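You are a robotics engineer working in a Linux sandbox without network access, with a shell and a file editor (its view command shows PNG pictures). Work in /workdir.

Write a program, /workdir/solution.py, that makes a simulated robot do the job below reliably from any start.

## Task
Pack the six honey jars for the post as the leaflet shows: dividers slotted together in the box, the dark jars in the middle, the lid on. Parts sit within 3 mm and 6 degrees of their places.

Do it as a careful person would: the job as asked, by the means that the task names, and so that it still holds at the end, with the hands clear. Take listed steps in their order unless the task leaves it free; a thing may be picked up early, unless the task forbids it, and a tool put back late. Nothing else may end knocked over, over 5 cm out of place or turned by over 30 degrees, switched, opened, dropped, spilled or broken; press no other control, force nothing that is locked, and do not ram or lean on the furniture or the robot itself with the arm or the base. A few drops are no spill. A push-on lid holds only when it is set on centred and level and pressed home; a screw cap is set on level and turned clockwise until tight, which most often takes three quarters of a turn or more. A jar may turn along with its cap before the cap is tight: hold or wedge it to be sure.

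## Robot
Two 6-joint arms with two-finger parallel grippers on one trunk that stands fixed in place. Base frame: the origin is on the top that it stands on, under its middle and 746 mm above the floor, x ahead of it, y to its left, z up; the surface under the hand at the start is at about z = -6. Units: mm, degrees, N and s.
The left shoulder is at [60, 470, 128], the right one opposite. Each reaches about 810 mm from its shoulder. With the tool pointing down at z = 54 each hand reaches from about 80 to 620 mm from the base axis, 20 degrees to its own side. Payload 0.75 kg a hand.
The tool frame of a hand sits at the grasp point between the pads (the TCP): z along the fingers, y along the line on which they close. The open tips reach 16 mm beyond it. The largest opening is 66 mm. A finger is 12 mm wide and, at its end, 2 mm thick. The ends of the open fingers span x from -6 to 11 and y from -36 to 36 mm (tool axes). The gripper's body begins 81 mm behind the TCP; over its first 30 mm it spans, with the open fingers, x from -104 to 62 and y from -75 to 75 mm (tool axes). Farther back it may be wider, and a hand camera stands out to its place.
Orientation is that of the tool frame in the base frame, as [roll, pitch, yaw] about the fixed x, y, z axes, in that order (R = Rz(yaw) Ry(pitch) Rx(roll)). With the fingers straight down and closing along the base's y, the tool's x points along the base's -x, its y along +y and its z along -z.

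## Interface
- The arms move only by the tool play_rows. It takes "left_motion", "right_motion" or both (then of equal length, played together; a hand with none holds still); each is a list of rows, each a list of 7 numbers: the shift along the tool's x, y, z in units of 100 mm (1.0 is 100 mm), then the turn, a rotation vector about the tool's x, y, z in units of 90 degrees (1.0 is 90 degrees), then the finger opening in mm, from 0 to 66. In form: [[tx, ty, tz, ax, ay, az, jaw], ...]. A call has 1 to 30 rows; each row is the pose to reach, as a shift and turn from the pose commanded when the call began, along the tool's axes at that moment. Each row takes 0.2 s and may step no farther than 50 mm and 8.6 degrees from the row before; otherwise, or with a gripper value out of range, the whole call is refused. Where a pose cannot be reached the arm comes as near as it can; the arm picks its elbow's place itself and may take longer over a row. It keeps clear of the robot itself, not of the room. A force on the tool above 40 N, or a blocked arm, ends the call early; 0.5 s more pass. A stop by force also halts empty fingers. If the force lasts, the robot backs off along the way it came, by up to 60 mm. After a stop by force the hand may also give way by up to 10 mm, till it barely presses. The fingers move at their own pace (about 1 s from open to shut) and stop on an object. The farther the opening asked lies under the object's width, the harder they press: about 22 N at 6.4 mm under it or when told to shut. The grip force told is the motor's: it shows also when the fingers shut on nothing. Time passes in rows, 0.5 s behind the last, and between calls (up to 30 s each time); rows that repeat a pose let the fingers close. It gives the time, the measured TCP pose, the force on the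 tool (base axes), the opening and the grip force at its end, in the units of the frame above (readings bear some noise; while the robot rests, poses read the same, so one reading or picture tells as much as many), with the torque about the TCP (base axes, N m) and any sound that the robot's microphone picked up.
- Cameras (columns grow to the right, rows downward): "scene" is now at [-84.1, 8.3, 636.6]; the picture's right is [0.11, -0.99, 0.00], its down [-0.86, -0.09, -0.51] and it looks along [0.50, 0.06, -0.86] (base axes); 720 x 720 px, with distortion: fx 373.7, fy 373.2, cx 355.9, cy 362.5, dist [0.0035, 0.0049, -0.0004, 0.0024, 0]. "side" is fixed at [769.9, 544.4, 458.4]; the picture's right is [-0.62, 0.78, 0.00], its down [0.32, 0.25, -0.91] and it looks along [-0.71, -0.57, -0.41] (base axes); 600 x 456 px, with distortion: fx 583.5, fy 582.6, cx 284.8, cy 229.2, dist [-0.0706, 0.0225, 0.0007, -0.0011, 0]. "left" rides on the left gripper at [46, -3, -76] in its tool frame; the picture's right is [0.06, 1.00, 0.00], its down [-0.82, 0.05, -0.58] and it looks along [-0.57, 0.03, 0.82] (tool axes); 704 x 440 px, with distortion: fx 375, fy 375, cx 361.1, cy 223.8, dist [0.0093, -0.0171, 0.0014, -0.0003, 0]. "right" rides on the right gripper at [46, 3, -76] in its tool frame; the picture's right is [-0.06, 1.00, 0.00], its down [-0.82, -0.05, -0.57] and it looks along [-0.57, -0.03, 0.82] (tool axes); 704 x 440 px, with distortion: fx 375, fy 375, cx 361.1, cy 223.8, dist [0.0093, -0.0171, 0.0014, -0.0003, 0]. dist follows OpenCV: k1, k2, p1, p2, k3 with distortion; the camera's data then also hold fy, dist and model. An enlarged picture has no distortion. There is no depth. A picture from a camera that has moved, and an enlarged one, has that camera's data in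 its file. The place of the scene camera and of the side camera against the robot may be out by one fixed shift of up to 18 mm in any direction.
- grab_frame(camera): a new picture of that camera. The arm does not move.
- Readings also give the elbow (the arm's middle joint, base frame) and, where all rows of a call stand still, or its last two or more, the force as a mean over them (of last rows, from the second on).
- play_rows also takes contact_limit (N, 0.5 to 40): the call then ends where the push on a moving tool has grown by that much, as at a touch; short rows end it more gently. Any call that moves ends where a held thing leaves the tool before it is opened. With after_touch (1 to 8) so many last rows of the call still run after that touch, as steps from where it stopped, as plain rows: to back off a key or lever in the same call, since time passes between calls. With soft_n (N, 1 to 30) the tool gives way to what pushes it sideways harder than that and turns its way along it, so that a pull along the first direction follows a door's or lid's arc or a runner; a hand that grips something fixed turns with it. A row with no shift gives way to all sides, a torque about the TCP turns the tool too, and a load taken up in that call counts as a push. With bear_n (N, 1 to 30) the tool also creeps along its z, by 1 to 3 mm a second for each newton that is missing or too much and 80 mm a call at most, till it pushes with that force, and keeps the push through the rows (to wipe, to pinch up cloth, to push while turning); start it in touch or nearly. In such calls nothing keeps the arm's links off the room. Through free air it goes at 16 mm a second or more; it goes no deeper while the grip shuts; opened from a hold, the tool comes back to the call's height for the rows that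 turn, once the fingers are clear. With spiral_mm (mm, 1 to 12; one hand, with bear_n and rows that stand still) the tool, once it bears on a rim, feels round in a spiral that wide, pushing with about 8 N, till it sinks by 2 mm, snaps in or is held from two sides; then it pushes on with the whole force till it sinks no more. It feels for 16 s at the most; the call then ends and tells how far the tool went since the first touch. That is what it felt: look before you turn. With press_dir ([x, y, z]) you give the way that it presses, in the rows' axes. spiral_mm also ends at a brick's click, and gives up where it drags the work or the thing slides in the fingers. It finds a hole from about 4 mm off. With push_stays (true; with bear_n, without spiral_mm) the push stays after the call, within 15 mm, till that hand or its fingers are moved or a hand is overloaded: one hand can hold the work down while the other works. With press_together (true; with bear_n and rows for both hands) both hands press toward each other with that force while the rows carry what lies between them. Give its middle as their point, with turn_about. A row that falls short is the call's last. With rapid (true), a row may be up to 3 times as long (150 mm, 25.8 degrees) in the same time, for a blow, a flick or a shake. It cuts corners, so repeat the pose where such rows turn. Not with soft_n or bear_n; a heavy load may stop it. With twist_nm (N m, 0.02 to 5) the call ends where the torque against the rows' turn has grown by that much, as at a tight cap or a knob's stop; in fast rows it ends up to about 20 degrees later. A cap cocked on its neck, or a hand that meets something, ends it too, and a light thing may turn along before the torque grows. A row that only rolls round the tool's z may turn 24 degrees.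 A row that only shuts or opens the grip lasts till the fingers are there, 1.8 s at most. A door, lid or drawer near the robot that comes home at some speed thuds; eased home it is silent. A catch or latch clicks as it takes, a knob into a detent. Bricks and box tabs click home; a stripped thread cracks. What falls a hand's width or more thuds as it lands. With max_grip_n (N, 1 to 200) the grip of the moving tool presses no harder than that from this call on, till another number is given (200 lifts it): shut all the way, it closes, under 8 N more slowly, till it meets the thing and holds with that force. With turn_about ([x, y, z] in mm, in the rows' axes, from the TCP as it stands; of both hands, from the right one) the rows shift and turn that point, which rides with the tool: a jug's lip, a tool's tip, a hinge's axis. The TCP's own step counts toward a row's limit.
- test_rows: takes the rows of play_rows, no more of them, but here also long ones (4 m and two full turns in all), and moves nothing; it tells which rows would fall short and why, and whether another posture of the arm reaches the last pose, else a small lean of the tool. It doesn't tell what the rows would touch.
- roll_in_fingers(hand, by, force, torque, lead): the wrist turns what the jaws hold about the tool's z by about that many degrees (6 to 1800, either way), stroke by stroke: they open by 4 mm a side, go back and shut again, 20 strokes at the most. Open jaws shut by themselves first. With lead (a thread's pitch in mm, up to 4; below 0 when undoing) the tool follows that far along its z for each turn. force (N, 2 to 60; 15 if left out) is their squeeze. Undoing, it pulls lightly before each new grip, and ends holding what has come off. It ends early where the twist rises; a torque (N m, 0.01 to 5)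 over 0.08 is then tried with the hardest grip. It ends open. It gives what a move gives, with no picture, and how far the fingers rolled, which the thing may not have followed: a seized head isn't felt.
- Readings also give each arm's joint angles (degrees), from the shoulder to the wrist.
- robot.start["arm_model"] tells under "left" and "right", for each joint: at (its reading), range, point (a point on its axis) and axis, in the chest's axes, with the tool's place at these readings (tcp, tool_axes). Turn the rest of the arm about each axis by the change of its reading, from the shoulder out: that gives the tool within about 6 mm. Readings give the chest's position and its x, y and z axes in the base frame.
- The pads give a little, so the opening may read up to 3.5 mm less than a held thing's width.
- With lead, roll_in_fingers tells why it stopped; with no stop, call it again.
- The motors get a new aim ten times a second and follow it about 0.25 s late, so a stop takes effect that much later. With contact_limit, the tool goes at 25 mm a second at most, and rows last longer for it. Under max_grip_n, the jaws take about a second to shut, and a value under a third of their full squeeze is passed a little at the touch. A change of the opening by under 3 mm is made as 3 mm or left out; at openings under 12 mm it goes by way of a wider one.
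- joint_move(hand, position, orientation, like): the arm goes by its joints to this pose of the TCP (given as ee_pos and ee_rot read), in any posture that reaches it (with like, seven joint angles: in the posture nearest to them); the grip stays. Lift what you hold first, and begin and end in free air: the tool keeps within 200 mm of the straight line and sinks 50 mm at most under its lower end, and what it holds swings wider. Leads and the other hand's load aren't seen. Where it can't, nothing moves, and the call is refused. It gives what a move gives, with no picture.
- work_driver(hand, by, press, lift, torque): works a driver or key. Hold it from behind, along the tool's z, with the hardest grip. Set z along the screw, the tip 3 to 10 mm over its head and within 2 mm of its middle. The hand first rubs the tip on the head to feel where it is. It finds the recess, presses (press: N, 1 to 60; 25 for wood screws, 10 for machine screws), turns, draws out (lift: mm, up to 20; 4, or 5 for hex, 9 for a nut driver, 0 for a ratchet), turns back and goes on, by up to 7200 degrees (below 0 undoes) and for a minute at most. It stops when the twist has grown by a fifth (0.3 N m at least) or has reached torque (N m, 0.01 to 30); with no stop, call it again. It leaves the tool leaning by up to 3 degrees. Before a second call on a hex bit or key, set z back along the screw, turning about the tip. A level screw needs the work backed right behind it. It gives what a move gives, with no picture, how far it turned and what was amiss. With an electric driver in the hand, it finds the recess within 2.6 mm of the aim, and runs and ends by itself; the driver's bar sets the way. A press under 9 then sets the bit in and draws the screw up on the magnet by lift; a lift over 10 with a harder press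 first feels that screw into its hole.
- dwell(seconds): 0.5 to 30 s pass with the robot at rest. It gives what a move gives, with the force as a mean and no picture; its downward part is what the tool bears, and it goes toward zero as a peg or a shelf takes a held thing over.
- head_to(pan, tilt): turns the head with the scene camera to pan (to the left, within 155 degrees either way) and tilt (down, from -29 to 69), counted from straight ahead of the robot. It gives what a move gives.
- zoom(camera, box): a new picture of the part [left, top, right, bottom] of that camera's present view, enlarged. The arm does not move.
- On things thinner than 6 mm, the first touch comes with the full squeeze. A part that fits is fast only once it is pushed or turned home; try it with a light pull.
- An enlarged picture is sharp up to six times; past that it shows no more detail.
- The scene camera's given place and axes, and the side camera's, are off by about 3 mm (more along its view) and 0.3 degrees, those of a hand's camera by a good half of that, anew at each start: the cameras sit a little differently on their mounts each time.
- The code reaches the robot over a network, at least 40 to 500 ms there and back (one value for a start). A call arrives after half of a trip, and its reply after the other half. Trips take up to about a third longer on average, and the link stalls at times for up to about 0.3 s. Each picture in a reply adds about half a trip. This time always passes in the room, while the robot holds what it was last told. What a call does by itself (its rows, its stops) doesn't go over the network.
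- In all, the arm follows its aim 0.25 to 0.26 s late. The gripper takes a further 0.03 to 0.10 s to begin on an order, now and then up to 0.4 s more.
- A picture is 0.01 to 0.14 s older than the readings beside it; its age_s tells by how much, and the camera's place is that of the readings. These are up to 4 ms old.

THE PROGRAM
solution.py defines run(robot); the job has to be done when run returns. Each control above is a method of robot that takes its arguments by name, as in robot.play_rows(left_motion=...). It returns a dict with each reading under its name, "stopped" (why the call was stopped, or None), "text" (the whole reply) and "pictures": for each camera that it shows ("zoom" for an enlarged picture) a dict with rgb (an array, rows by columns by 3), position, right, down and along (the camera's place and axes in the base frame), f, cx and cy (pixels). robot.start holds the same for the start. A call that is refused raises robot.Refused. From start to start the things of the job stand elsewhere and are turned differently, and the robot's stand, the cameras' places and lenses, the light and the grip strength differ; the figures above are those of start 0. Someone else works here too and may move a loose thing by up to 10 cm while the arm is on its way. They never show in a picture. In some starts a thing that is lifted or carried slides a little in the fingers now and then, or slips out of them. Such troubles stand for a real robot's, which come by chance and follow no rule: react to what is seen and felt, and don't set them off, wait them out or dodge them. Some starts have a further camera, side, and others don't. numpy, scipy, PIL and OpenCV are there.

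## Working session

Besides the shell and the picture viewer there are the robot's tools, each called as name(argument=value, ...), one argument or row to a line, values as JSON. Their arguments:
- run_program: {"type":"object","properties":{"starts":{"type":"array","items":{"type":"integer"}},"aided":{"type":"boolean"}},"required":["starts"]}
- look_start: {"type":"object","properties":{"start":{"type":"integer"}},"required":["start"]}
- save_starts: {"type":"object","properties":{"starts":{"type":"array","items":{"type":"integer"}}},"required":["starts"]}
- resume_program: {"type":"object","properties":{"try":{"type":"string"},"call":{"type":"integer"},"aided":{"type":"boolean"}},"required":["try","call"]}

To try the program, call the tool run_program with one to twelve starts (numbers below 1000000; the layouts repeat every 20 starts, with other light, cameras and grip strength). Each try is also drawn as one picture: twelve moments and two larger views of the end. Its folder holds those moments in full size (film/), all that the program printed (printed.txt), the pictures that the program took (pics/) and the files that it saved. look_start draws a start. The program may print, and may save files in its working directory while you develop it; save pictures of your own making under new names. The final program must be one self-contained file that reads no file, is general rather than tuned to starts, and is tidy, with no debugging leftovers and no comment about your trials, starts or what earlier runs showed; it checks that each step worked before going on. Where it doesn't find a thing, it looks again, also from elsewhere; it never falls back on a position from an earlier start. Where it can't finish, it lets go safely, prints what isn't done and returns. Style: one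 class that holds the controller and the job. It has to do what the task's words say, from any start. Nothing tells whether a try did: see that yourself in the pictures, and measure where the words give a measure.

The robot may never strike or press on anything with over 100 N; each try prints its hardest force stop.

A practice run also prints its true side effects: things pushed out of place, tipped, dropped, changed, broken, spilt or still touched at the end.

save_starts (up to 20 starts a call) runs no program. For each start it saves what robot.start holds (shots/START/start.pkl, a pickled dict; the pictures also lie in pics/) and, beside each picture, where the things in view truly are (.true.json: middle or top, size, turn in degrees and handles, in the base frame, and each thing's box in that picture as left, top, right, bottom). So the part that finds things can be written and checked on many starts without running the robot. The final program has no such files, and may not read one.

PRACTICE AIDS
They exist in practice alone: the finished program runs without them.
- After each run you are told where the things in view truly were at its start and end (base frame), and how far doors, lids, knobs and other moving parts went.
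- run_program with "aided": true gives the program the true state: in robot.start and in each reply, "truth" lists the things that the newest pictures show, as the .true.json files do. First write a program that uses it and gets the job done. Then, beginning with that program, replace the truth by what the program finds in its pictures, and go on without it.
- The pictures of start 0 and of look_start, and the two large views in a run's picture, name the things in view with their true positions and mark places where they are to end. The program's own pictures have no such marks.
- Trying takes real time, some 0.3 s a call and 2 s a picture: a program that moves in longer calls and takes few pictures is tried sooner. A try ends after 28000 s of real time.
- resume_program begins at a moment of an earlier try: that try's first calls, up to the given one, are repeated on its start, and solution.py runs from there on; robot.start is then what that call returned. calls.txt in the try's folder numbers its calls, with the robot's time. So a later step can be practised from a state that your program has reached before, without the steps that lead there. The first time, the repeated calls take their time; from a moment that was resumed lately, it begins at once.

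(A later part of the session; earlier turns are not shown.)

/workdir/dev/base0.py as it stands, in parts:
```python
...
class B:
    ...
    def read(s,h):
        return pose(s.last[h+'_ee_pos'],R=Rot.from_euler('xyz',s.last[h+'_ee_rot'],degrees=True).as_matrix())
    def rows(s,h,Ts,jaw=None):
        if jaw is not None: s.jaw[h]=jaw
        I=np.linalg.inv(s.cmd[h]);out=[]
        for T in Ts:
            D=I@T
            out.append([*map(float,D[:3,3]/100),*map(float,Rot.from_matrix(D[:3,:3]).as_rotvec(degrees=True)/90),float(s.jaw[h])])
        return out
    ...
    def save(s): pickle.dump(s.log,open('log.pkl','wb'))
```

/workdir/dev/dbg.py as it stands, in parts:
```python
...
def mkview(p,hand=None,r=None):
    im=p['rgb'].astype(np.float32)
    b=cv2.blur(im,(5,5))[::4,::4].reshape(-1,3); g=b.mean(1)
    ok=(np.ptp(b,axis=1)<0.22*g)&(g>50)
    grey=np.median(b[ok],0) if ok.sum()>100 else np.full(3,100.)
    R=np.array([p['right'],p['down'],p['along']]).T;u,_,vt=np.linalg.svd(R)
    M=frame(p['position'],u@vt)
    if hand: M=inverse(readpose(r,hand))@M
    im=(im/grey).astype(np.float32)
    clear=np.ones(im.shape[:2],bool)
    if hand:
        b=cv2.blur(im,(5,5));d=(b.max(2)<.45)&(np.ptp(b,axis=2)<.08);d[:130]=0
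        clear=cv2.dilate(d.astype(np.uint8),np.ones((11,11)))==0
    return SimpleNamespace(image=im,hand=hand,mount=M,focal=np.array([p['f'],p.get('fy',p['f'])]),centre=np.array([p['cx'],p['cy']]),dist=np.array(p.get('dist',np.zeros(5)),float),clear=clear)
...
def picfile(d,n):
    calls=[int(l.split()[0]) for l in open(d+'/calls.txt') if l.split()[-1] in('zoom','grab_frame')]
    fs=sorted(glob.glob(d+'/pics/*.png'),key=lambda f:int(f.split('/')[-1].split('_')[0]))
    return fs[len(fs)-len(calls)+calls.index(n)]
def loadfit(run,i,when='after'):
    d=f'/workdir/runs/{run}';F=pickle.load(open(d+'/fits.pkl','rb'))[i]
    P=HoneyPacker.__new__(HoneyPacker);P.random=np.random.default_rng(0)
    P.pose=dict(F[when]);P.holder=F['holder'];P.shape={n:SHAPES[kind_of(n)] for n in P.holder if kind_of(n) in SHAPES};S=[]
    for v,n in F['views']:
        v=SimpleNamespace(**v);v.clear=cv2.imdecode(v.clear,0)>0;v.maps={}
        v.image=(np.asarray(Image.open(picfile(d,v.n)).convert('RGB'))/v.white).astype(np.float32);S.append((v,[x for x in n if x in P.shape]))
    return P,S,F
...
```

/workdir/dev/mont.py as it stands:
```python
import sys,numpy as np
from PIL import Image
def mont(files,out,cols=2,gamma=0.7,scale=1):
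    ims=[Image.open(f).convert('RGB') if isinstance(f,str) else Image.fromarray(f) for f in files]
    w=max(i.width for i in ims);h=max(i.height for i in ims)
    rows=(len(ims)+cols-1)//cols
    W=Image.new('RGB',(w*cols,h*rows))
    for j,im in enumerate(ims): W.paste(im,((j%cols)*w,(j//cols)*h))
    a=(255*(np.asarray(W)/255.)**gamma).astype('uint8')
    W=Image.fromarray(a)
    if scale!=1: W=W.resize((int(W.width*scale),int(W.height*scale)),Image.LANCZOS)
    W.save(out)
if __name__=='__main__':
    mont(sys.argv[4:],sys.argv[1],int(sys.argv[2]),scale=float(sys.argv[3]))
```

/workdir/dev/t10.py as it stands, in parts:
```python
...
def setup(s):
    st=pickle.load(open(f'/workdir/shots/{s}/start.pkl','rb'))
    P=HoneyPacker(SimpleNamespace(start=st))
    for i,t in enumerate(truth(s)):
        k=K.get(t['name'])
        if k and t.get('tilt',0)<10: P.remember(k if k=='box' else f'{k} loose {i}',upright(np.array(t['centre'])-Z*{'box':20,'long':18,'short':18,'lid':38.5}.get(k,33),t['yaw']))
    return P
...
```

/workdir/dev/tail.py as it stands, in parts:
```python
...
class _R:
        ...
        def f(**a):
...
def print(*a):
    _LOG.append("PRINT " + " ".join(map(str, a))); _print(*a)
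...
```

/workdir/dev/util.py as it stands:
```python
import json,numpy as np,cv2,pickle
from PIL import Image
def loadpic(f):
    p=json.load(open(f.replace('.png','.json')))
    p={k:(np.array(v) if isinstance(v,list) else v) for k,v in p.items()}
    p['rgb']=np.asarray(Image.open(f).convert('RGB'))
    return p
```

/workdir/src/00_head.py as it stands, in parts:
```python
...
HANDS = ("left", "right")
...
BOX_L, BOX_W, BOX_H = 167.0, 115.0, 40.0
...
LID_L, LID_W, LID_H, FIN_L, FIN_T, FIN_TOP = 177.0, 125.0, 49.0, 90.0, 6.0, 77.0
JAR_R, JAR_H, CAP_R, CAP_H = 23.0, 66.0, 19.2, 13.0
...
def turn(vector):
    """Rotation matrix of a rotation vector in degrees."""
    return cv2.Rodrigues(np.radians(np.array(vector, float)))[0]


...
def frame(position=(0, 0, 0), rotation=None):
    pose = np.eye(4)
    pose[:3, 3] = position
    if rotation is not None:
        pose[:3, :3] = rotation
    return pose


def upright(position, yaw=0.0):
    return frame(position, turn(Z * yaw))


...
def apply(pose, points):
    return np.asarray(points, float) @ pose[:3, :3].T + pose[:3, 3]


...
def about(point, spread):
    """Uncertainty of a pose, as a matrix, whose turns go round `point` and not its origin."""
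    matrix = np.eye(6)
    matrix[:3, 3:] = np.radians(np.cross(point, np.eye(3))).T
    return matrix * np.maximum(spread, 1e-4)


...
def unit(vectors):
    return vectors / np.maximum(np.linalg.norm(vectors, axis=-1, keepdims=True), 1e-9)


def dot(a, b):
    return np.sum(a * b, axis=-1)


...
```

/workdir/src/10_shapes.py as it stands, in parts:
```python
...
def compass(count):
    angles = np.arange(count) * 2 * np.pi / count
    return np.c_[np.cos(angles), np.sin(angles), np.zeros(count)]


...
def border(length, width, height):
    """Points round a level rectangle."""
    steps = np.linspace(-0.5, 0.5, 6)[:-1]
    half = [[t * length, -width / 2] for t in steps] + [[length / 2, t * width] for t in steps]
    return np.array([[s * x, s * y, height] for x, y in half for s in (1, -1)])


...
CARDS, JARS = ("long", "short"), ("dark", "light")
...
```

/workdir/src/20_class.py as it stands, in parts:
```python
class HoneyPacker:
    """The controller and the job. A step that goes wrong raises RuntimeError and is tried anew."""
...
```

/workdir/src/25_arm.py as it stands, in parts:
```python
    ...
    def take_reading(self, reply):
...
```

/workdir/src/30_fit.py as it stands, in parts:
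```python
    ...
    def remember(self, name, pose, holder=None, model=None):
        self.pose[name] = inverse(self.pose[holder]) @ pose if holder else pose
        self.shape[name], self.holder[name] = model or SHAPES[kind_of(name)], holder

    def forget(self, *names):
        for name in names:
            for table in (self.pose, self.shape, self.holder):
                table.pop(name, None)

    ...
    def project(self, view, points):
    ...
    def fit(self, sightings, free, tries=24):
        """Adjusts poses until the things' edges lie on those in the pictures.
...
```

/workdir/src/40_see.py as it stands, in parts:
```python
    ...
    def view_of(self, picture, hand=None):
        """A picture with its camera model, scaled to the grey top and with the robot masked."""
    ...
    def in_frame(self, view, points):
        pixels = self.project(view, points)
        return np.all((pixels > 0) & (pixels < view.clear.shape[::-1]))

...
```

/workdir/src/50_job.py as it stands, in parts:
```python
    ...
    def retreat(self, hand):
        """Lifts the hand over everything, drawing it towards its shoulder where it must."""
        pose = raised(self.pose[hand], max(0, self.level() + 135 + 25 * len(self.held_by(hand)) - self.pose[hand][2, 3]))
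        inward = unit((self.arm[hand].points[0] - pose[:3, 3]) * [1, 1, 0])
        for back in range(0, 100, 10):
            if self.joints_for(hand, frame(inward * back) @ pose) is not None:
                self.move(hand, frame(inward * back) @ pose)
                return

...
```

run_program(
  starts=[1,3,4,9,12,17],
  aided=true,
)

```text
start 1: the program ran to its end; ended at 332 s after 199 calls; force stops 0; side effects: none; picture: runs/013_start1/film.png
truly, at the start (base frame, mm): honey gift box middle [264.0, -32.0, 17.0], turned 144.0 degrees; long card divider middle [270.0, 198.0, 23.0], turned -91.0 degrees; short card divider middle [170.0, 199.0, 23.0], turned -91.0 degrees; short card divider middle [220.0, 199.0, 23.0], turned -91.0 degrees; green box lid middle [358.0, 197.0, 44.0], turned -91.0 degrees; light honey jar middle [272.0, -209.0, 38.0], turned 96.0 degrees; light honey jar middle [212.0, -305.0, 38.0], turned -149.0 degrees; light honey jar middle [353.0, -201.0, 38.0], turned 96.0 degrees; light honey jar middle [280.0, -291.0, 38.0], turned 96.0 degrees; dark honey jar middle [194.0, -193.0, 38.0], turned 130.0 degrees; dark honey jar middle [372.0, -308.0, 38.0], turned -93.0 degrees; honey pack leaflet middle [549.0, -6.0, 130.0], turned -93.0 degrees; jar board middle [276.0, -250.0, 1.0], turned -84.0 degrees; divider board middle [275.0, 198.0, 7.0], turned -91.0 degrees; small orange t-shirt middle [499.0, -470.0, 29.0], its own corners (two of the hem, then the upper outer ends) [[578.0, -468.0, -1.0], [506.0, -474.0, -1.0], [454.0, -370.0, -2.0], [551.0, -549.0, -2.0]], the middle of its top edge [416.0, -444.0, 2.0], 20% lying open
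truly, at the end (base frame, mm): honey gift box middle [265.0, -28.0, 17.0], turned 143.0 degrees; long card divider middle [277.0, 99.0, 11.0], turned -64.0 degrees; short card divider middle [228.0, 6.0, 37.0], turned -121.0 degrees; short card divider middle [246.0, 151.0, 20.0], turned -132.0 degrees; green box lid middle [287.0, 29.0, 74.0], turned -46.0 degrees; light honey jar middle [267.0, -10.0, 24.0], turned 143.0 degrees; light honey jar middle [239.0, -228.0, 38.0], turned -157.0 degrees; light honey jar middle [353.0, -203.0, 38.0], turned 95.0 degrees; light honey jar middle [280.0, -291.0, 38.0], turned 96.0 degrees; dark honey jar middle [231.0, -123.0, 30.0], turned 130.0 degrees; dark honey jar middle [371.0, -310.0, 38.0], turned -94.0 degrees; jar board middle [276.0, -250.0, 1.0], turned -84.0 degrees; divider board middle [274.0, 198.0, 7.0], turned -91.0 degrees; small orange t-shirt middle [499.0, -470.0, 29.0], its own corners (two of the hem, then the upper outer ends) [[578.0, -468.0, -1.0], [506.0, -474.0, -1.0], [454.0, -370.0, -2.0], [551.0, -549.0, -2.0]], the middle of its top edge [416.0, -444.0, 2.0], 20% lying open
light jar 2 the right hand was stopped: stopped in row 5 (righ
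real 310 cpu 25

start 3: the program ran to its end; ended at 272 s after 208 calls; force stops 0; side effects: none; picture: runs/013_start3/film.png
truly, at the start (base frame, mm): honey gift box middle [168.0, 11.0, 12.0], turned -72.0 degrees; long card divider middle [169.0, 250.0, 18.0], turned -94.0 degrees; short card divider middle [69.0, 257.0, 18.0], turned -94.0 degrees; short card divider middle [119.0, 253.0, 18.0], turned -94.0 degrees; green box lid middle [256.0, 243.0, 38.0], turned -94.0 degrees; light honey jar middle [184.0, -144.0, 33.0], turned 91.0 degrees; light honey jar middle [103.0, -227.0, 33.0], turned 91.0 degrees; light honey jar middle [266.0, -143.0, 33.0], turned 91.0 degrees; light honey jar middle [185.0, -226.0, 33.0], turned 91.0 degrees; dark honey jar middle [102.0, -145.0, 33.0], turned 91.0 degrees; dark honey jar middle [256.0, -232.0, 33.0], turned -16.0 degrees; honey pack leaflet middle [452.0, 32.0, 125.0], turned -89.0 degrees; jar board middle [184.0, -185.0, -4.0], turned -89.0 degrees; divider board middle [174.0, 249.0, 2.0], turned -94.0 degrees; small orange t-shirt middle [435.0, -377.0, 24.0], its own corners (two of the hem, then the upper outer ends) [[356.0, -383.0, -7.0], [428.0, -373.0, -7.0], [485.0, -475.0, -7.0], [379.0, -301.0, -7.0]], the middle of its top edge [519.0, -399.0, -3.0], 21% lying open
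truly, at the end (base frame, mm): honey gift box middle [177.0, 13.0, 12.0], turned -70.0 degrees; long card divider middle [145.0, 188.0, 10.0], turned -86.0 degrees; short card divider middle [81.0, 229.0, 18.0], turned -102.0 degrees; short card divider middle [141.0, 121.0, 0.0], turned -152.0 degrees; green box lid middle [239.0, 142.0, 56.0], turned -75.0 degrees; light honey jar middle [182.0, -145.0, 33.0], turned 94.0 degrees; light honey jar middle [159.0, -23.0, 56.0], turned 97.0 degrees; light honey jar middle [266.0, -143.0, 33.0], turned 91.0 degrees; light honey jar middle [204.0, -9.0, 19.0], turned 110.0 degrees; dark honey jar middle [107.0, -119.0, 33.0], turned 84.0 degrees; dark honey jar middle [228.0, -174.0, 33.0], turned -15.0 degrees; small orange t-shirt middle [435.0, -377.0, 24.0], its own corners (two of the hem, then the upper outer ends) [[356.0, -383.0, -7.0], [428.0, -373.0, -7.0], [485.0, -475.0, -7.0], [379.0, -301.0, -7.0]], the middle of its top edge [519.0, -399.0, -3.0], 21% lying open; divider board middle [174.0, 249.0, 2.0], turned -94.0 degrees; jar board middle [184.0, -185.0, -4.0], turned -89.0 degrees; honey pack leaflet middle [452.0, 32.0, 125.0], turned -89.0 degrees
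dark jar 2 the right hand was stopped: stopped in row 6 (righ
real 297 cpu 33

start 4: the program ran to its end; ended at 275 s after 203 calls; force stops 0; side effects: none; picture: runs/013_start4/film.png
truly, at the start (base frame, mm): honey gift box middle [233.0, 52.0, 11.0], turned -96.0 degrees; long card divider middle [283.0, 256.0, 17.0], turned -94.0 degrees; short card divider middle [183.0, 263.0, 17.0], turned -94.0 degrees; short card divider middle [233.0, 259.0, 17.0], turned -94.0 degrees; green box lid middle [371.0, 250.0, 37.0], turned -94.0 degrees; light honey jar middle [276.0, -124.0, 32.0], turned 95.0 degrees; light honey jar middle [201.0, -213.0, 32.0], turned 95.0 degrees; light honey jar middle [358.0, -117.0, 32.0], turned 95.0 degrees; light honey jar middle [283.0, -206.0, 32.0], turned 95.0 degrees; dark honey jar middle [194.0, -131.0, 32.0], turned 95.0 degrees; dark honey jar middle [358.0, -228.0, 32.0], turned -94.0 degrees; divider board middle [288.0, 256.0, 1.0], turned -94.0 degrees; honey pack leaflet middle [542.0, 47.0, 124.0], turned -93.0 degrees; jar board middle [279.0, -165.0, -5.0], turned -85.0 degrees; small orange t-shirt middle [499.0, -399.0, 25.0], its own corners (two of the hem, then the upper outer ends) [[490.0, -443.0, -8.0], [473.0, -392.0, -7.0], [496.0, -283.0, -8.0], [555.0, -442.0, -8.0]], the middle of its top edge [501.0, -370.0, 47.0], 18% lying open
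truly, at the end (base frame, mm): honey gift box middle [233.0, 55.0, 11.0], turned -96.0 degrees; long card divider middle [253.0, 220.0, 7.0], turned -94.0 degrees; short card divider middle [196.0, 205.0, 9.0], turned -80.0 degrees; short card divider middle [245.0, 225.0, 13.0], turned 113.0 degrees; green box lid middle [287.0, 126.0, 59.0], turned -94.0 degrees; light honey jar middle [223.0, -64.0, 16.0], turned 164.0 degrees; light honey jar middle [246.0, 11.0, 28.0], turned 87.0 degrees; light honey jar middle [358.0, -117.0, 32.0], turned 95.0 degrees; light honey jar middle [283.0, -206.0, 32.0], turned 95.0 degrees; dark honey jar middle [160.0, -46.0, 14.0], turned 41.0 degrees; dark honey jar middle [298.0, -52.0, 24.0], turned -97.0 degrees; divider board middle [287.0, 256.0, 1.0], turned -94.0 degrees; small orange t-shirt middle [499.0, -399.0, 25.0], its own corners (two of the hem, then the upper outer ends) [[490.0, -443.0, -8.0], [473.0, -392.0, -7.0], [496.0, -283.0, -8.0], [555.0, -442.0, -8.0]], the middle of its top edge [501.0, -370.0, 47.0], 18% lying open; jar board middle [279.0, -165.0, -5.0], turned -85.0 degrees
real 293 cpu 31

start 9: the program ran to its end; ended at 242 s after 220 calls; force stops 0; side effects: none; picture: runs/013_start9/film.png
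truly, at the start (base frame, mm): honey gift box middle [132.0, 12.0, 19.0], turned 95.0 degrees; long card divider middle [202.0, 234.0, 25.0], turned -93.0 degrees; short card divider middle [103.0, 239.0, 25.0], turned -93.0 degrees; short card divider middle [152.0, 236.0, 25.0], turned -93.0 degrees; green box lid middle [290.0, 230.0, 45.0], turned -93.0 degrees; light honey jar middle [216.0, -193.0, 40.0], turned 90.0 degrees; light honey jar middle [144.0, -285.0, 40.0], turned -91.0 degrees; light honey jar middle [298.0, -193.0, 40.0], turned 90.0 degrees; light honey jar middle [216.0, -275.0, 40.0], turned 90.0 degrees; dark honey jar middle [132.0, -170.0, 40.0], turned 153.0 degrees; dark honey jar middle [278.0, -293.0, 40.0], turned 179.0 degrees; jar board middle [216.0, -234.0, 3.0], turned -90.0 degrees; honey pack leaflet middle [478.0, -12.0, 132.0], turned -93.0 degrees; divider board middle [207.0, 234.0, 9.0], turned -93.0 degrees; small orange t-shirt middle [428.0, -417.0, 33.0], its own corners (two of the hem, then the upper outer ends) [[438.0, -374.0, 0.0], [455.0, -425.0, 1.0], [433.0, -533.0, 0.0], [373.0, -375.0, 0.0]], the middle of its top edge [427.0, -447.0, 55.0], 18% lying open
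truly, at the end (base frame, mm): honey gift box middle [143.0, 26.0, 19.0], turned 97.0 degrees; long card divider middle [215.0, 159.0, 15.0], turned -80.0 degrees; short card divider middle [125.0, 221.0, 20.0], turned -84.0 degrees; short card divider middle [221.0, 121.0, 11.0], turned -27.0 degrees; green box lid middle [215.0, 111.0, 71.0], turned -92.0 degrees; light honey jar middle [117.0, 13.0, 25.0], turned 7.0 degrees; light honey jar middle [145.0, -285.0, 40.0], turned -91.0 degrees; light honey jar middle [247.0, 47.0, 21.0], turned -159.0 degrees; light honey jar middle [170.0, -156.0, 40.0], turned 81.0 degrees; dark honey jar middle [140.0, -102.0, 22.0], turned -175.0 degrees; dark honey jar middle [273.0, -115.0, 21.0], turned 136.0 degrees; jar board middle [216.0, -234.0, 3.0], turned -90.0 degrees; small orange t-shirt middle [428.0, -417.0, 33.0], its own corners (two of the hem, then the upper outer ends) [[438.0, -374.0, 0.0], [455.0, -425.0, 1.0], [433.0, -533.0, 0.0], [373.0, -375.0, 0.0]], the middle of its top edge [427.0, -447.0, 55.0], 18% lying open; divider board middle [207.0, 234.0, 9.0], turned -93.0 degrees
real 291 cpu 33

start 12: the program ran to its end; ended at 258 s after 190 calls; force stops 0; side effects: none; picture: runs/013_start12/film.png
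truly, at the start (base frame, mm): honey gift box middle [221.0, 30.0, 11.0], turned 21.0 degrees; long card divider middle [268.0, 260.0, 17.0], turned -89.0 degrees; short card divider middle [168.0, 258.0, 17.0], turned -89.0 degrees; short card divider middle [218.0, 259.0, 17.0], turned -89.0 degrees; green box lid middle [356.0, 261.0, 38.0], turned -89.0 degrees; light honey jar middle [269.0, -167.0, 32.0], turned 88.0 degrees; light honey jar middle [184.0, -247.0, 32.0], turned 88.0 degrees; light honey jar middle [351.0, -170.0, 32.0], turned 88.0 degrees; light honey jar middle [266.0, -249.0, 32.0], turned 88.0 degrees; dark honey jar middle [187.0, -151.0, 32.0], turned -31.0 degrees; dark honey jar middle [365.0, -273.0, 32.0], turned 101.0 degrees; jar board middle [268.0, -208.0, -5.0], turned -92.0 degrees; honey pack leaflet middle [534.0, 26.0, 124.0], turned -91.0 degrees; divider board middle [273.0, 260.0, 1.0], turned -89.0 degrees; small orange t-shirt middle [498.0, -401.0, 26.0], its own corners (two of the hem, then the upper outer ends) [[506.0, -357.0, -7.0], [525.0, -408.0, -7.0], [506.0, -517.0, -8.0], [441.0, -360.0, -8.0]], the middle of its top edge [497.0, -431.0, 47.0], 18% lying open
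truly, at the end (base frame, mm): honey gift box middle [221.0, 30.0, 11.0], turned 21.0 degrees; long card divider middle [227.0, 67.0, 33.0], turned -147.0 degrees; short card divider middle [175.0, 123.0, 0.0], turned -167.0 degrees; short card divider middle [188.0, 145.0, -1.0], turned -78.0 degrees; green box lid middle [350.0, 253.0, 38.0], turned -92.0 degrees; light honey jar middle [405.0, -56.0, 14.0], turned -157.0 degrees; light honey jar middle [184.0, -247.0, 32.0], turned 88.0 degrees; light honey jar middle [351.0, -170.0, 32.0], turned 88.0 degrees; light honey jar middle [341.0, -78.0, 14.0], turned -153.0 degrees; dark honey jar middle [187.0, -151.0, 32.0], turned -31.0 degrees; dark honey jar middle [258.0, -54.0, 24.0], turned 103.0 degrees; divider board middle [273.0, 260.0, 1.0], turned -89.0 degrees; jar board middle [268.0, -208.0, -5.0], turned -92.0 degrees; small orange t-shirt middle [498.0, -401.0, 26.0], its own corners (two of the hem, then the upper outer ends) [[506.0, -357.0, -7.0], [525.0, -408.0, -7.0], [506.0, -517.0, -8.0], [441.0, -360.0, -8.0]], the middle of its top edge [497.0, -431.0, 47.0], 18% lying open
light jar 2 the right hand was stopped: stopped in row 5 (righ
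real 266 cpu 25

start 17: the program ran to its end; ended at 258 s after 219 calls; force stops 0; side effects: none; picture: runs/013_start17/film.png
truly, at the start (base frame, mm): honey gift box middle [217.0, 14.0, 15.0], turned -89.0 degrees; long card divider middle [269.0, 255.0, 21.0], turned -103.0 degrees; short card divider middle [172.0, 278.0, 21.0], turned -103.0 degrees; short card divider middle [220.0, 266.0, 21.0], turned -103.0 degrees; green box lid middle [355.0, 235.0, 41.0], turned -103.0 degrees; light honey jar middle [271.0, -161.0, 36.0], turned 82.0 degrees; light honey jar middle [178.0, -230.0, 36.0], turned 82.0 degrees; light honey jar middle [353.0, -172.0, 36.0], turned 82.0 degrees; light honey jar middle [260.0, -242.0, 36.0], turned 82.0 degrees; dark honey jar middle [200.0, -128.0, 36.0], turned -61.0 degrees; dark honey jar middle [341.0, -254.0, 36.0], turned 82.0 degrees; jar board middle [266.0, -201.0, -1.0], turned -98.0 degrees; divider board middle [274.0, 254.0, 5.0], turned -103.0 degrees; honey pack leaflet middle [542.0, -14.0, 127.0], turned -94.0 degrees; small orange t-shirt middle [485.0, -413.0, 26.0], its own corners (two of the hem, then the upper outer ends) [[564.0, -413.0, -4.0], [492.0, -417.0, -4.0], [442.0, -312.0, -4.0], [535.0, -493.0, -4.0]], the middle of its top edge [403.0, -385.0, 0.0], 20% lying open
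truly, at the end (base frame, mm): honey gift box middle [214.0, 15.0, 15.0], turned -91.0 degrees; long card divider middle [264.0, 251.0, 21.0], turned -103.0 degrees; short card divider middle [216.0, 264.0, 23.0], turned 130.0 degrees; short card divider middle [230.0, 194.0, 11.0], turned -103.0 degrees; green box lid middle [311.0, 163.0, 62.0], turned -94.0 degrees; light honey jar middle [271.0, -161.0, 36.0], turned 82.0 degrees; light honey jar middle [183.0, -121.0, 36.0], turned 86.0 degrees; light honey jar middle [221.0, 17.0, 32.0], turned 81.0 degrees; light honey jar middle [260.0, -242.0, 36.0], turned 82.0 degrees; dark honey jar middle [215.0, -165.0, 26.0], turned 146.0 degrees; dark honey jar middle [309.0, -59.0, 17.0], turned -59.0 degrees; divider board middle [272.0, 255.0, 5.0], turned -103.0 degrees; jar board middle [265.0, -201.0, -1.0], turned -98.0 degrees; small orange t-shirt middle [485.0, -413.0, 26.0], its own corners (two of the hem, then the upper outer ends) [[564.0, -413.0, -4.0], [492.0, -417.0, -4.0], [442.0, -312.0, -4.0], [535.0, -493.0, -4.0]], the middle of its top edge [403.0, -385.0, 0.0], 20% lying open
real 287 cpu 31
```

```bash
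cd /workdir; cat > dev/t16.py <<'E'
exec(open('/workdir/dev/dbg.py').read().split("if __name__")[0])
ims=[]
for s in (1,3,4,9,12,17):
    D=pickle.load(open(f'/workdir/runs/013_start{s}/drops.pkl','rb'))
    g=lambda d,i:cv2.resize(cv2.imdecode(d['pics'][i]['rgb'],1),(250,250),interpolation=cv2.INTER_AREA)
    c=[d for d in D if 'divider' in d['place']][-1];j=[d for d in D if 'jar' in d['place']][-1]
    ims.append(np.clip(np.vstack([g(c,1),g(j,2),g(j,3),g(D[-1],1)])*1.4,0,255).astype(np.uint8))
    print(s,[(t['name'][:2],t['tilt']) for t in c['truth'] if 'card' in t['name']],[(t['name'][:2],t['tilt']) for t in D[-1]['truth'] if 'honey jar' in t['name'] or 'lid' in t['name']])
Image.fromarray(np.hstack(ims)).save('/workdir/pics/m1.png')
E
python3 dev/t16.py; for s in 1 3 12; do n=$(grep -m1 '!!' runs/013_start$s/log.txt | sed 's/^\[\([0-9]*\).*/\1/'); sed -n "$((n-2)),$((n))p" runs/013_start$s/calls.txt | tr '\n' ';'; echo; done
```

```text
1 [('lo', 72), ('sh', 24), ('sh', 74)] [('gr', 16), ('li', 90), ('li', 0), ('li', 0), ('li', 0), ('da', 0), ('da', 0)]
3 [('lo', 91), ('sh', 0), ('sh', 79)] [('gr', 12), ('li', 0), ('li', 49), ('li', 0), ('li', 90), ('da', 0), ('da', 0)]
4 [('lo', 69), ('sh', 93), ('sh', 81)] [('gr', 13), ('li', 85), ('li', 0), ('li', 0), ('li', 0), ('da', 90), ('da', 0)]
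9 [('lo', 90), ('sh', 79), ('sh', 71)] [('gr', 12), ('li', 90), ('li', 0), ('li', 90), ('li', 0), ('da', 90), ('da', 90)]
12 [('lo', 16), ('sh', 84), ('sh', 91)] [('gr', 0), ('li', 90), ('li', 0), ('li', 0), ('li', 90), ('da', 0), ('da', 0)]
17 [('lo', 6), ('sh', 84), ('sh', 69)] [('gr', 20), ('li', 0), ('li', 0), ('li', 0), ('li', 0), ('da', 90), ('da', 90)]
106 178.3 s play_rows;107 180.9 s play_rows;108 183.0 s play_rows;
105 144.5 s play_rows;106 146.3 s play_rows;107 148.6 s play_rows;
102 139.8 s play_rows;103 143.1 s play_rows;104 146.3 s play_rows;
```

View /workdir/pics/m1.png

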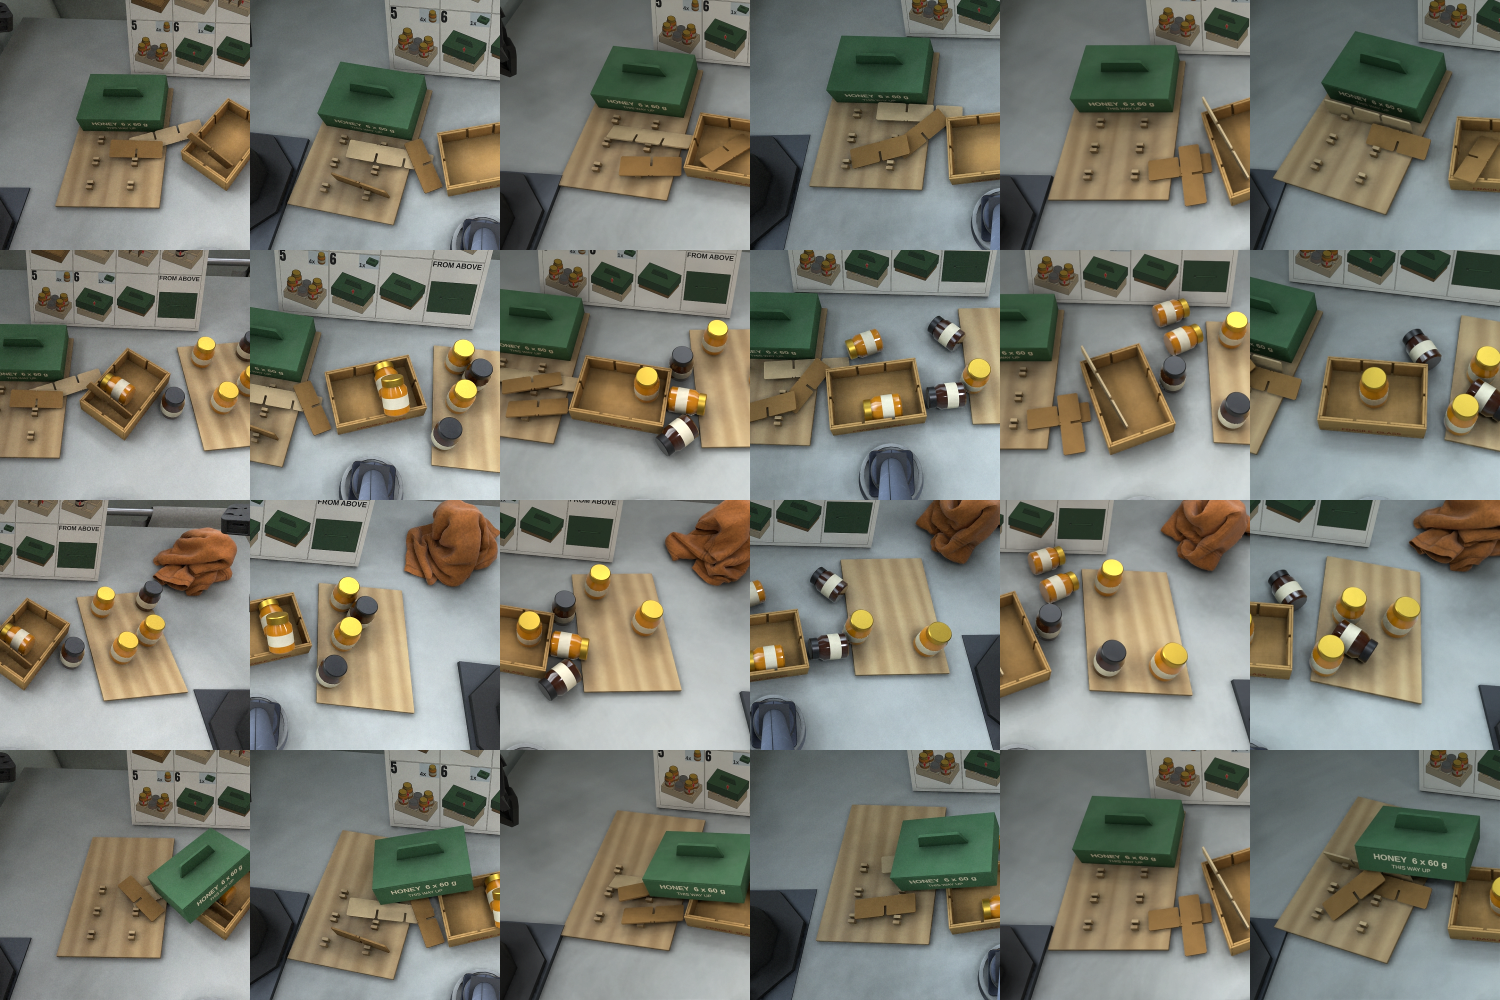

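```bash
cd /workdir && cat > dev/drops.py <<'E'
exec(open('/workdir/dev/dbg.py').read().split("if __name__")[0])
class FakeRobot:
    def __init__(s,start,d): s.start,s.d,s.nz=start,d,0
    def zoom(s,camera,box):
        # resample the stored pictures (zoom tiles where they cover, else the overview)
        s.nz+=1;o=s.d['pics'][0];k=720/(box[2]-box[0])
        p=dict(o);p['f']=p['fy']=o['f']*k;p['cx']=(o['cx']-box[0])*k;p['cy']=(o['cy']-box[1])*k;p['dist']=np.zeros(5)
        v,u=np.mgrid[0:720,0:720];R=np.array([o['right'],o['down'],o['along']])
        pts=np.array(o['position'])+np.dstack([(u-p['cx'])/p['f'],(v-p['cy'])/p['f'],np.ones_like(u)])@R*500
        out=None
        for q,view in zip(s.d['pics'],s.views):
            uv=s.P.project(view,pts).astype(np.float32);im=cv2.remap(q['rgb'],uv,None,cv2.INTER_LINEAR)
            if out is None: out=im
            else: m=np.all((uv>1)&(uv<718),2);out[m]=im[m]
        p['rgb']=out;return dict(pictures=dict(zoom=p))
def snapshots(starts=(1,3,4,9,12,17),run='013'):
    for s in starts:
        start=pickle.load(open(f'/workdir/shots/{s}/start.pkl','rb'))
        for k,d in enumerate(pickle.load(open(f'/workdir/runs/{run}_start{s}/drops.pkl','rb'))):
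            for p in d['pics']: p['rgb']=cv2.imdecode(p['rgb'],1)
            R=FakeRobot(start,d);P=HoneyPacker(R);R.P=P;P.take_reading(d['reading']);P.white=dict(d['white'])
            for h in HANDS:P.pose[h]=d['pose'][h]
            R.views=[P.view_of(p) for p in d['pics']];P.overview=R.views[0]
            P.remember('box',d['pose']['box'])
            if k==0:
                b=[t for t in d['truth'] if 'gift box' in t['name']][0]
                P.fit([(R.views[2],['box'])],{'box':[3,3,.1,.02,.02,2]});shift=P.pose['box'][:3,3]+Z*20-b['centre']
            T=[(t['name'].split()[0].replace('green','lid'),np.array(t['centre'])+shift,t.get('yaw'),t.get('tilt')) for t in d['truth'] if t['name'].split()[0] in('long','short','dark','light','green')]
            yield s,k,d['place'],P,T
MID={'long':18,'short':18,'dark':33,'light':33,'lid':38.5}
E
cat > dev/t17.py <<'E'
exec(open('/workdir/dev/drops.py').read())
G={};seen={}
for s,k,place,P,T in snapshots([int(a) for a in sys.argv[1:]]):
    for kind,c,yaw,tilt in T:
        key=(s,kind,*np.round(c/4),round(tilt/5))
        if key in seen or kind=='lid': continue
        seen[key]=1
        views=[v for v in P.robot.views[1:] if P.in_frame(v,c+compass(8)*35)]
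        if not views: continue
        v=min(views,key=lambda v:np.abs(P.project(v,c)-360).max());best=(0,0,None)
        for a in (range(0,360,15) if (tilt>3 or kind in CARDS) else [0]):
            P.remember(kind,frame(c,turn(Z*a)@turn(X*tilt))@frame(-Z*MID[kind]))
            q=P.fit([(v,[kind])],{kind:about(Z*MID[kind],[1.5,1.5,1.5,4,4,0 if kind in JARS else 8])},8)['scene',kind]
            if q[0]>best[0]: best=(*q,P.pose[kind])
        P.forget(kind);G[s,k,kind,len(G)]=(best,tilt,P.robot.views.index(v) if False else [i for i,x in enumerate(P.robot.views) if x is v][0])
pickle.dump(G,open(f'/tmp/g_{sys.argv[1]}.pkl','wb'))
E
(OMP_NUM_THREADS=1 python3 dev/t17.py 1 3 4 & OMP_NUM_THREADS=1 python3 dev/t17.py 9 12 17; wait); cat > dev/t18.py <<'E'
exec(open('/workdir/dev/drops.py').read())
G={**pickle.load(open('/tmp/g_1.pkl','rb')),**pickle.load(open('/tmp/g_9.pkl','rb'))};pickle.dump(G,open('/workdir/dev/gt.pkl','wb'))
for kind in('long','short','dark','light'):
    print(kind,'up',sorted(round(float(g[0][0]),2) for k,g in G.items() if k[2]==kind and g[1]<=3)[:6],'tilted',sorted(round(float(g[0][0]),2) for k,g in G.items() if k[2]==kind and g[1]>3))
out=compass(12);rows={}
parts={'top':(out*12+Z*66,np.tile(Z,(12,1))),'cap':(out*CAP_R+Z*60,out),'shoulder':(out*22.5+Z*42,out),'label':(out*23+Z*24,out),'foot':(out*23+Z*8,out),'base':(out*13,np.tile(-Z,(12,1)))}
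for s,k,place,P,T in snapshots():
    v=P.overview;logs=np.log(cv2.GaussianBlur(v.image,(0,0),0.4+v.focal[0]/1200)+0.04);tr=np.dstack([logs.mean(2),logs[...,0]-logs[...,2],logs[...,1]-logs[...,0]])
    for key,g in G.items():
        if key[:2]!=(s,k) or g[0][0]<.75: continue
        pose=g[0][2];kind=key[2]
        face=np.array([[x,0,z] for x in(-45,-38,-12,12,38,45) for z in(14,26)])
        for nm,(p,n) in (parts if kind in JARS else {'face':(np.vstack([face,face]),np.repeat([Y,-Y],12,0))}).items():
            w=apply(pose,p);n=n@pose[:3,:3].T;f=dot(n,unit(v.mount[:3,3]-w));ok=f>.4
            if ok.any(): rows.setdefault((kind,nm,g[1]>45),[]).append(np.r_[np.median(cv2.remap(tr,P.project(v,w[ok])[None].astype(np.float32),None,cv2.INTER_LINEAR)[0],0),n[ok,2].mean()])
for k in sorted(rows): a=np.array(rows[k]);print(k,len(a),np.median(a,0),a.std(0)[:3])
E
python3 dev/t18.py
```

```text
long up [0.94] tilted [0.28, 0.56, 0.71, 0.76, 0.76, 0.77, 0.77, 0.79, 0.81, 0.83, 0.88, 0.88, 0.91, 0.93, 0.96]
short up [0.92, 0.94, 0.95, 0.96, 0.96, 0.97] tilted [0.31, 0.52, 0.52, 0.54, 0.54, 0.59, 0.6, 0.62, 0.69, 0.75, 0.77, 0.78, 0.83, 0.83, 0.86, 0.88, 0.91, 0.91, 0.93, 0.93, 0.94, 0.94, 0.94, 0.97, 0.99, 0.99, 1.0]
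dark up [0.73, 0.9, 0.91, 0.91, 0.92, 0.94] tilted [0.95, 0.96, 0.97, 0.98, 0.99, 0.99, 0.99]
light up [0.84, 0.85, 0.85, 0.86, 0.86, 0.88] tilted [0.39, 0.87, 0.9, 0.9, 0.9, 0.91, 0.92, 0.93, 0.97, 1.0]
('dark', 'cap', False) 17 [-1.57  0.21 -0.09 -0.  ] [0.2  0.11 0.05]
('dark', 'cap', True) 7 [-1.13 -0.02 -0.01  0.65] [0.17 0.04 0.03]
('dark', 'foot', False) 15 [-1.25  0.56 -0.23  0.  ] [0.22 0.32 0.1 ]
('dark', 'foot', True) 7 [-0.85  0.28 -0.21  0.65] [0.24 0.2  0.08]
('dark', 'label', False) 15 [-0.33  0.32 -0.11  0.  ] [0.2  0.09 0.03]
('dark', 'label', True) 7 [ 0.32  0.18 -0.06  0.65] [0.09 0.01 0.01]
('dark', 'shoulder', False) 17 [-1.54  0.74 -0.4  -0.  ] [0.28 0.28 0.13]
('dark', 'shoulder', True) 7 [-1.12  0.37 -0.3   0.65] [0.21 0.19 0.12]
('dark', 'top', False) 19 [-0.61 -0.05 -0.    1.  ] [0.13 0.01 0.01]
('dark', 'top', True) 1 [-1.18  0.03 -0.04  0.66] [0. 0. 0.]
('light', 'cap', False) 32 [-0.91  1.74 -0.36 -0.01] [0.15 0.26 0.04]
('light', 'cap', True) 9 [-0.46  1.11 -0.23  0.65] [0.17 0.17 0.02]
('light', 'foot', False) 31 [-0.78  0.93 -0.34 -0.01] [0.11 0.12 0.03]
('light', 'foot', True) 9 [-0.46  1.03 -0.37  0.65] [0.18 0.29 0.04]
('light', 'label', False) 32 [-0.33  0.33 -0.12 -0.01] [0.13 0.06 0.03]
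('light', 'label', True) 9 [ 0.2   0.18 -0.06  0.65] [0.11 0.01 0.01]
('light', 'shoulder', False) 32 [-0.73  1.3  -0.43 -0.01] [0.13 0.16 0.02]
('light', 'shoulder', True) 9 [-0.51  1.42 -0.44  0.65] [0.11 0.25 0.03]
('light', 'top', False) 32 [ 0.09  1.05 -0.2   1.  ] [0.11 0.03 0.01]
('long', 'face', False) 3 [-0.85  0.52 -0.19  0.11] [0.06 0.   0.  ]
('long', 'face', True) 8 [-0.25  0.41 -0.15  0.97] [0.07 0.01 0.01]
('short', 'face', False) 2 [-1.44  1.11 -0.37  0.  ] [0.16 0.06 0.02]
('short', 'face', True) 17 [-0.57  0.79 -0.29  0.96] [0.08 0.01 0.01]
```

```bash
cd /workdir && grep -h "in box" runs/012_start*/log.txt | python3 -c "
import sys,re,numpy as np
np.set_printoptions(precision=1,suppress=True)
D={}
for l in sys.stdin:
    m=re.search(r'in box (\w+).*\[(.*)\]',l);D.setdefault(m[1],[]).append([float(x) for x in m[2].split()])
for k,a in D.items(): a=np.array(a);print(k,len(a),a.min(0),a.max(0))
"; cat > dev/t19.py <<'E'
exec(open('/workdir/dev/dbg.py').read().split("if __name__")[0])
# colour statistics of box, lid, board, table and standing jars over all runs
rows={};out=compass(12)
for d in sorted(glob.glob('/workdir/runs/01[12]_*')):
    run=d.split('/')[-1];F=pickle.load(open(d+'/fits.pkl','rb'))
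    i=[i for i,f in enumerate(F) if 'short loose 2' in f['free']][0];P,S,f=loadfit(run,i)
    n=[int(l.split()[0]) for l in open(d+'/calls.txt') if l.split()[-1]=='grab_frame'][0]
    fn=picfile(d,n);import json;p=json.load(open(fn[:-4]+'.json'));p['rgb']=np.asarray(Image.open(fn).convert('RGB'))
    p.setdefault('f',p.get('fx'));v=mkview(p);v.image=(p['rgb']/S[0][0].white).astype(np.float32)
    logs=np.log(cv2.GaussianBlur(v.image,(0,0),0.71)+0.04);tr=np.dstack([logs.mean(2),logs[...,0]-logs[...,2],logs[...,1]-logs[...,0]])
    get=lambda w:cv2.remap(tr,P.project(v,w)[None].astype(np.float32),None,cv2.INTER_LINEAR)[0]
    rows.setdefault('card',[]).append(get(apply(P.pose['box'],border(BOX_L-8,BOX_W-8,BOX_H))))
    rows.setdefault('green',[]).append(get(apply(P.pose['lid loose'],border(LID_L-10,LID_W-10,LID_H))))
    B=P.pose['board']@upright([0,0,8],0 if P.pose['board'][0,1]>0 else 180)
    rows.setdefault('wood',[]).append(get(apply(B,[[x,y,0] for x in range(-90,91,20) for y in(-135,-125)])))
    rows.setdefault('grey',[]).append(get(apply(B,[[x,y,0] for x in range(-130,131,30) for y in(-165,-185)])))
    rows.setdefault('greyL',[]).append(get(apply(B,[[s*115,y,0] for s in(1,-1) for y in range(-140,0,20)])))
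for k,a in rows.items(): a=np.vstack(a);print(k,np.percentile(a,[3,50,97],axis=0).T.tolist().__repr__()[:0],*np.percentile(a,[3,50,97],axis=0).T)
E
python3 dev/t19.py; python3 -c "
import pickle,json,glob
s=pickle.load(open('shots/0/start.pkl','rb'));print(s['arm_model']['right']['range'])
print([t for t in json.load(open('shots/0/pics/000_scene.true.json')) if t['name']=='jar board'])" 2>&1 | tail -3
```

```text
long 36 [-0.3 -0.3 -0.6 -0.2 -0.4 -0.2] [0.8 0.4 0.8 0.3 0.3 0.1]
short 36 [-0.9 -0.5 -0.6 -0.4 -0.4 -0.1] [0.5 0.1 0.6 0.5 0.4 0.1]
dark 128 [-2.1 -1.4 -1.3 -1.2 -1.1  0. ] [ 1.8  1.4  3.6 -0.   1.1  0. ]
light 118 [-1.3 -1.9 -2.2 -1.3 -1.2  0. ] [1.6 1.6 3.4 0.3 1.2 0. ]
lid 11 [-0.8 -0.9 -0.3  0.2 -0.2 -0.2] [ 0.1  1.2 -0.   0.3  0.1  0.1]
card  [-0.5  -0.25 -0.01] [0.51 0.63 0.69] [-0.26 -0.24 -0.2 ]
green  [-1.03 -0.88 -0.64] [-0.09 -0.05 -0.01] [0.29 0.35 0.4 ]
wood  [-0.6  -0.35 -0.1 ] [0.4  0.45 0.51] [-0.21 -0.18 -0.15]
grey  [-1.31 -0.11  0.06] [-0.11 -0.    0.01] [-0.01  0.    0.03]
greyL  [-1.04 -0.25 -0.  ] [-0.13  0.    0.11] [-0.05  0.    0.04]
                                                                             ~^^^^^^^^
TypeError: string indices must be integers, not 'str'
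[[-175.0, 175.0], [-104.0, 70.0], [0.0, 0.0], [2.0, 178.0], [-175.0, 175.0], [-105.0, 126.0], [-175.0, 175.0]]
```

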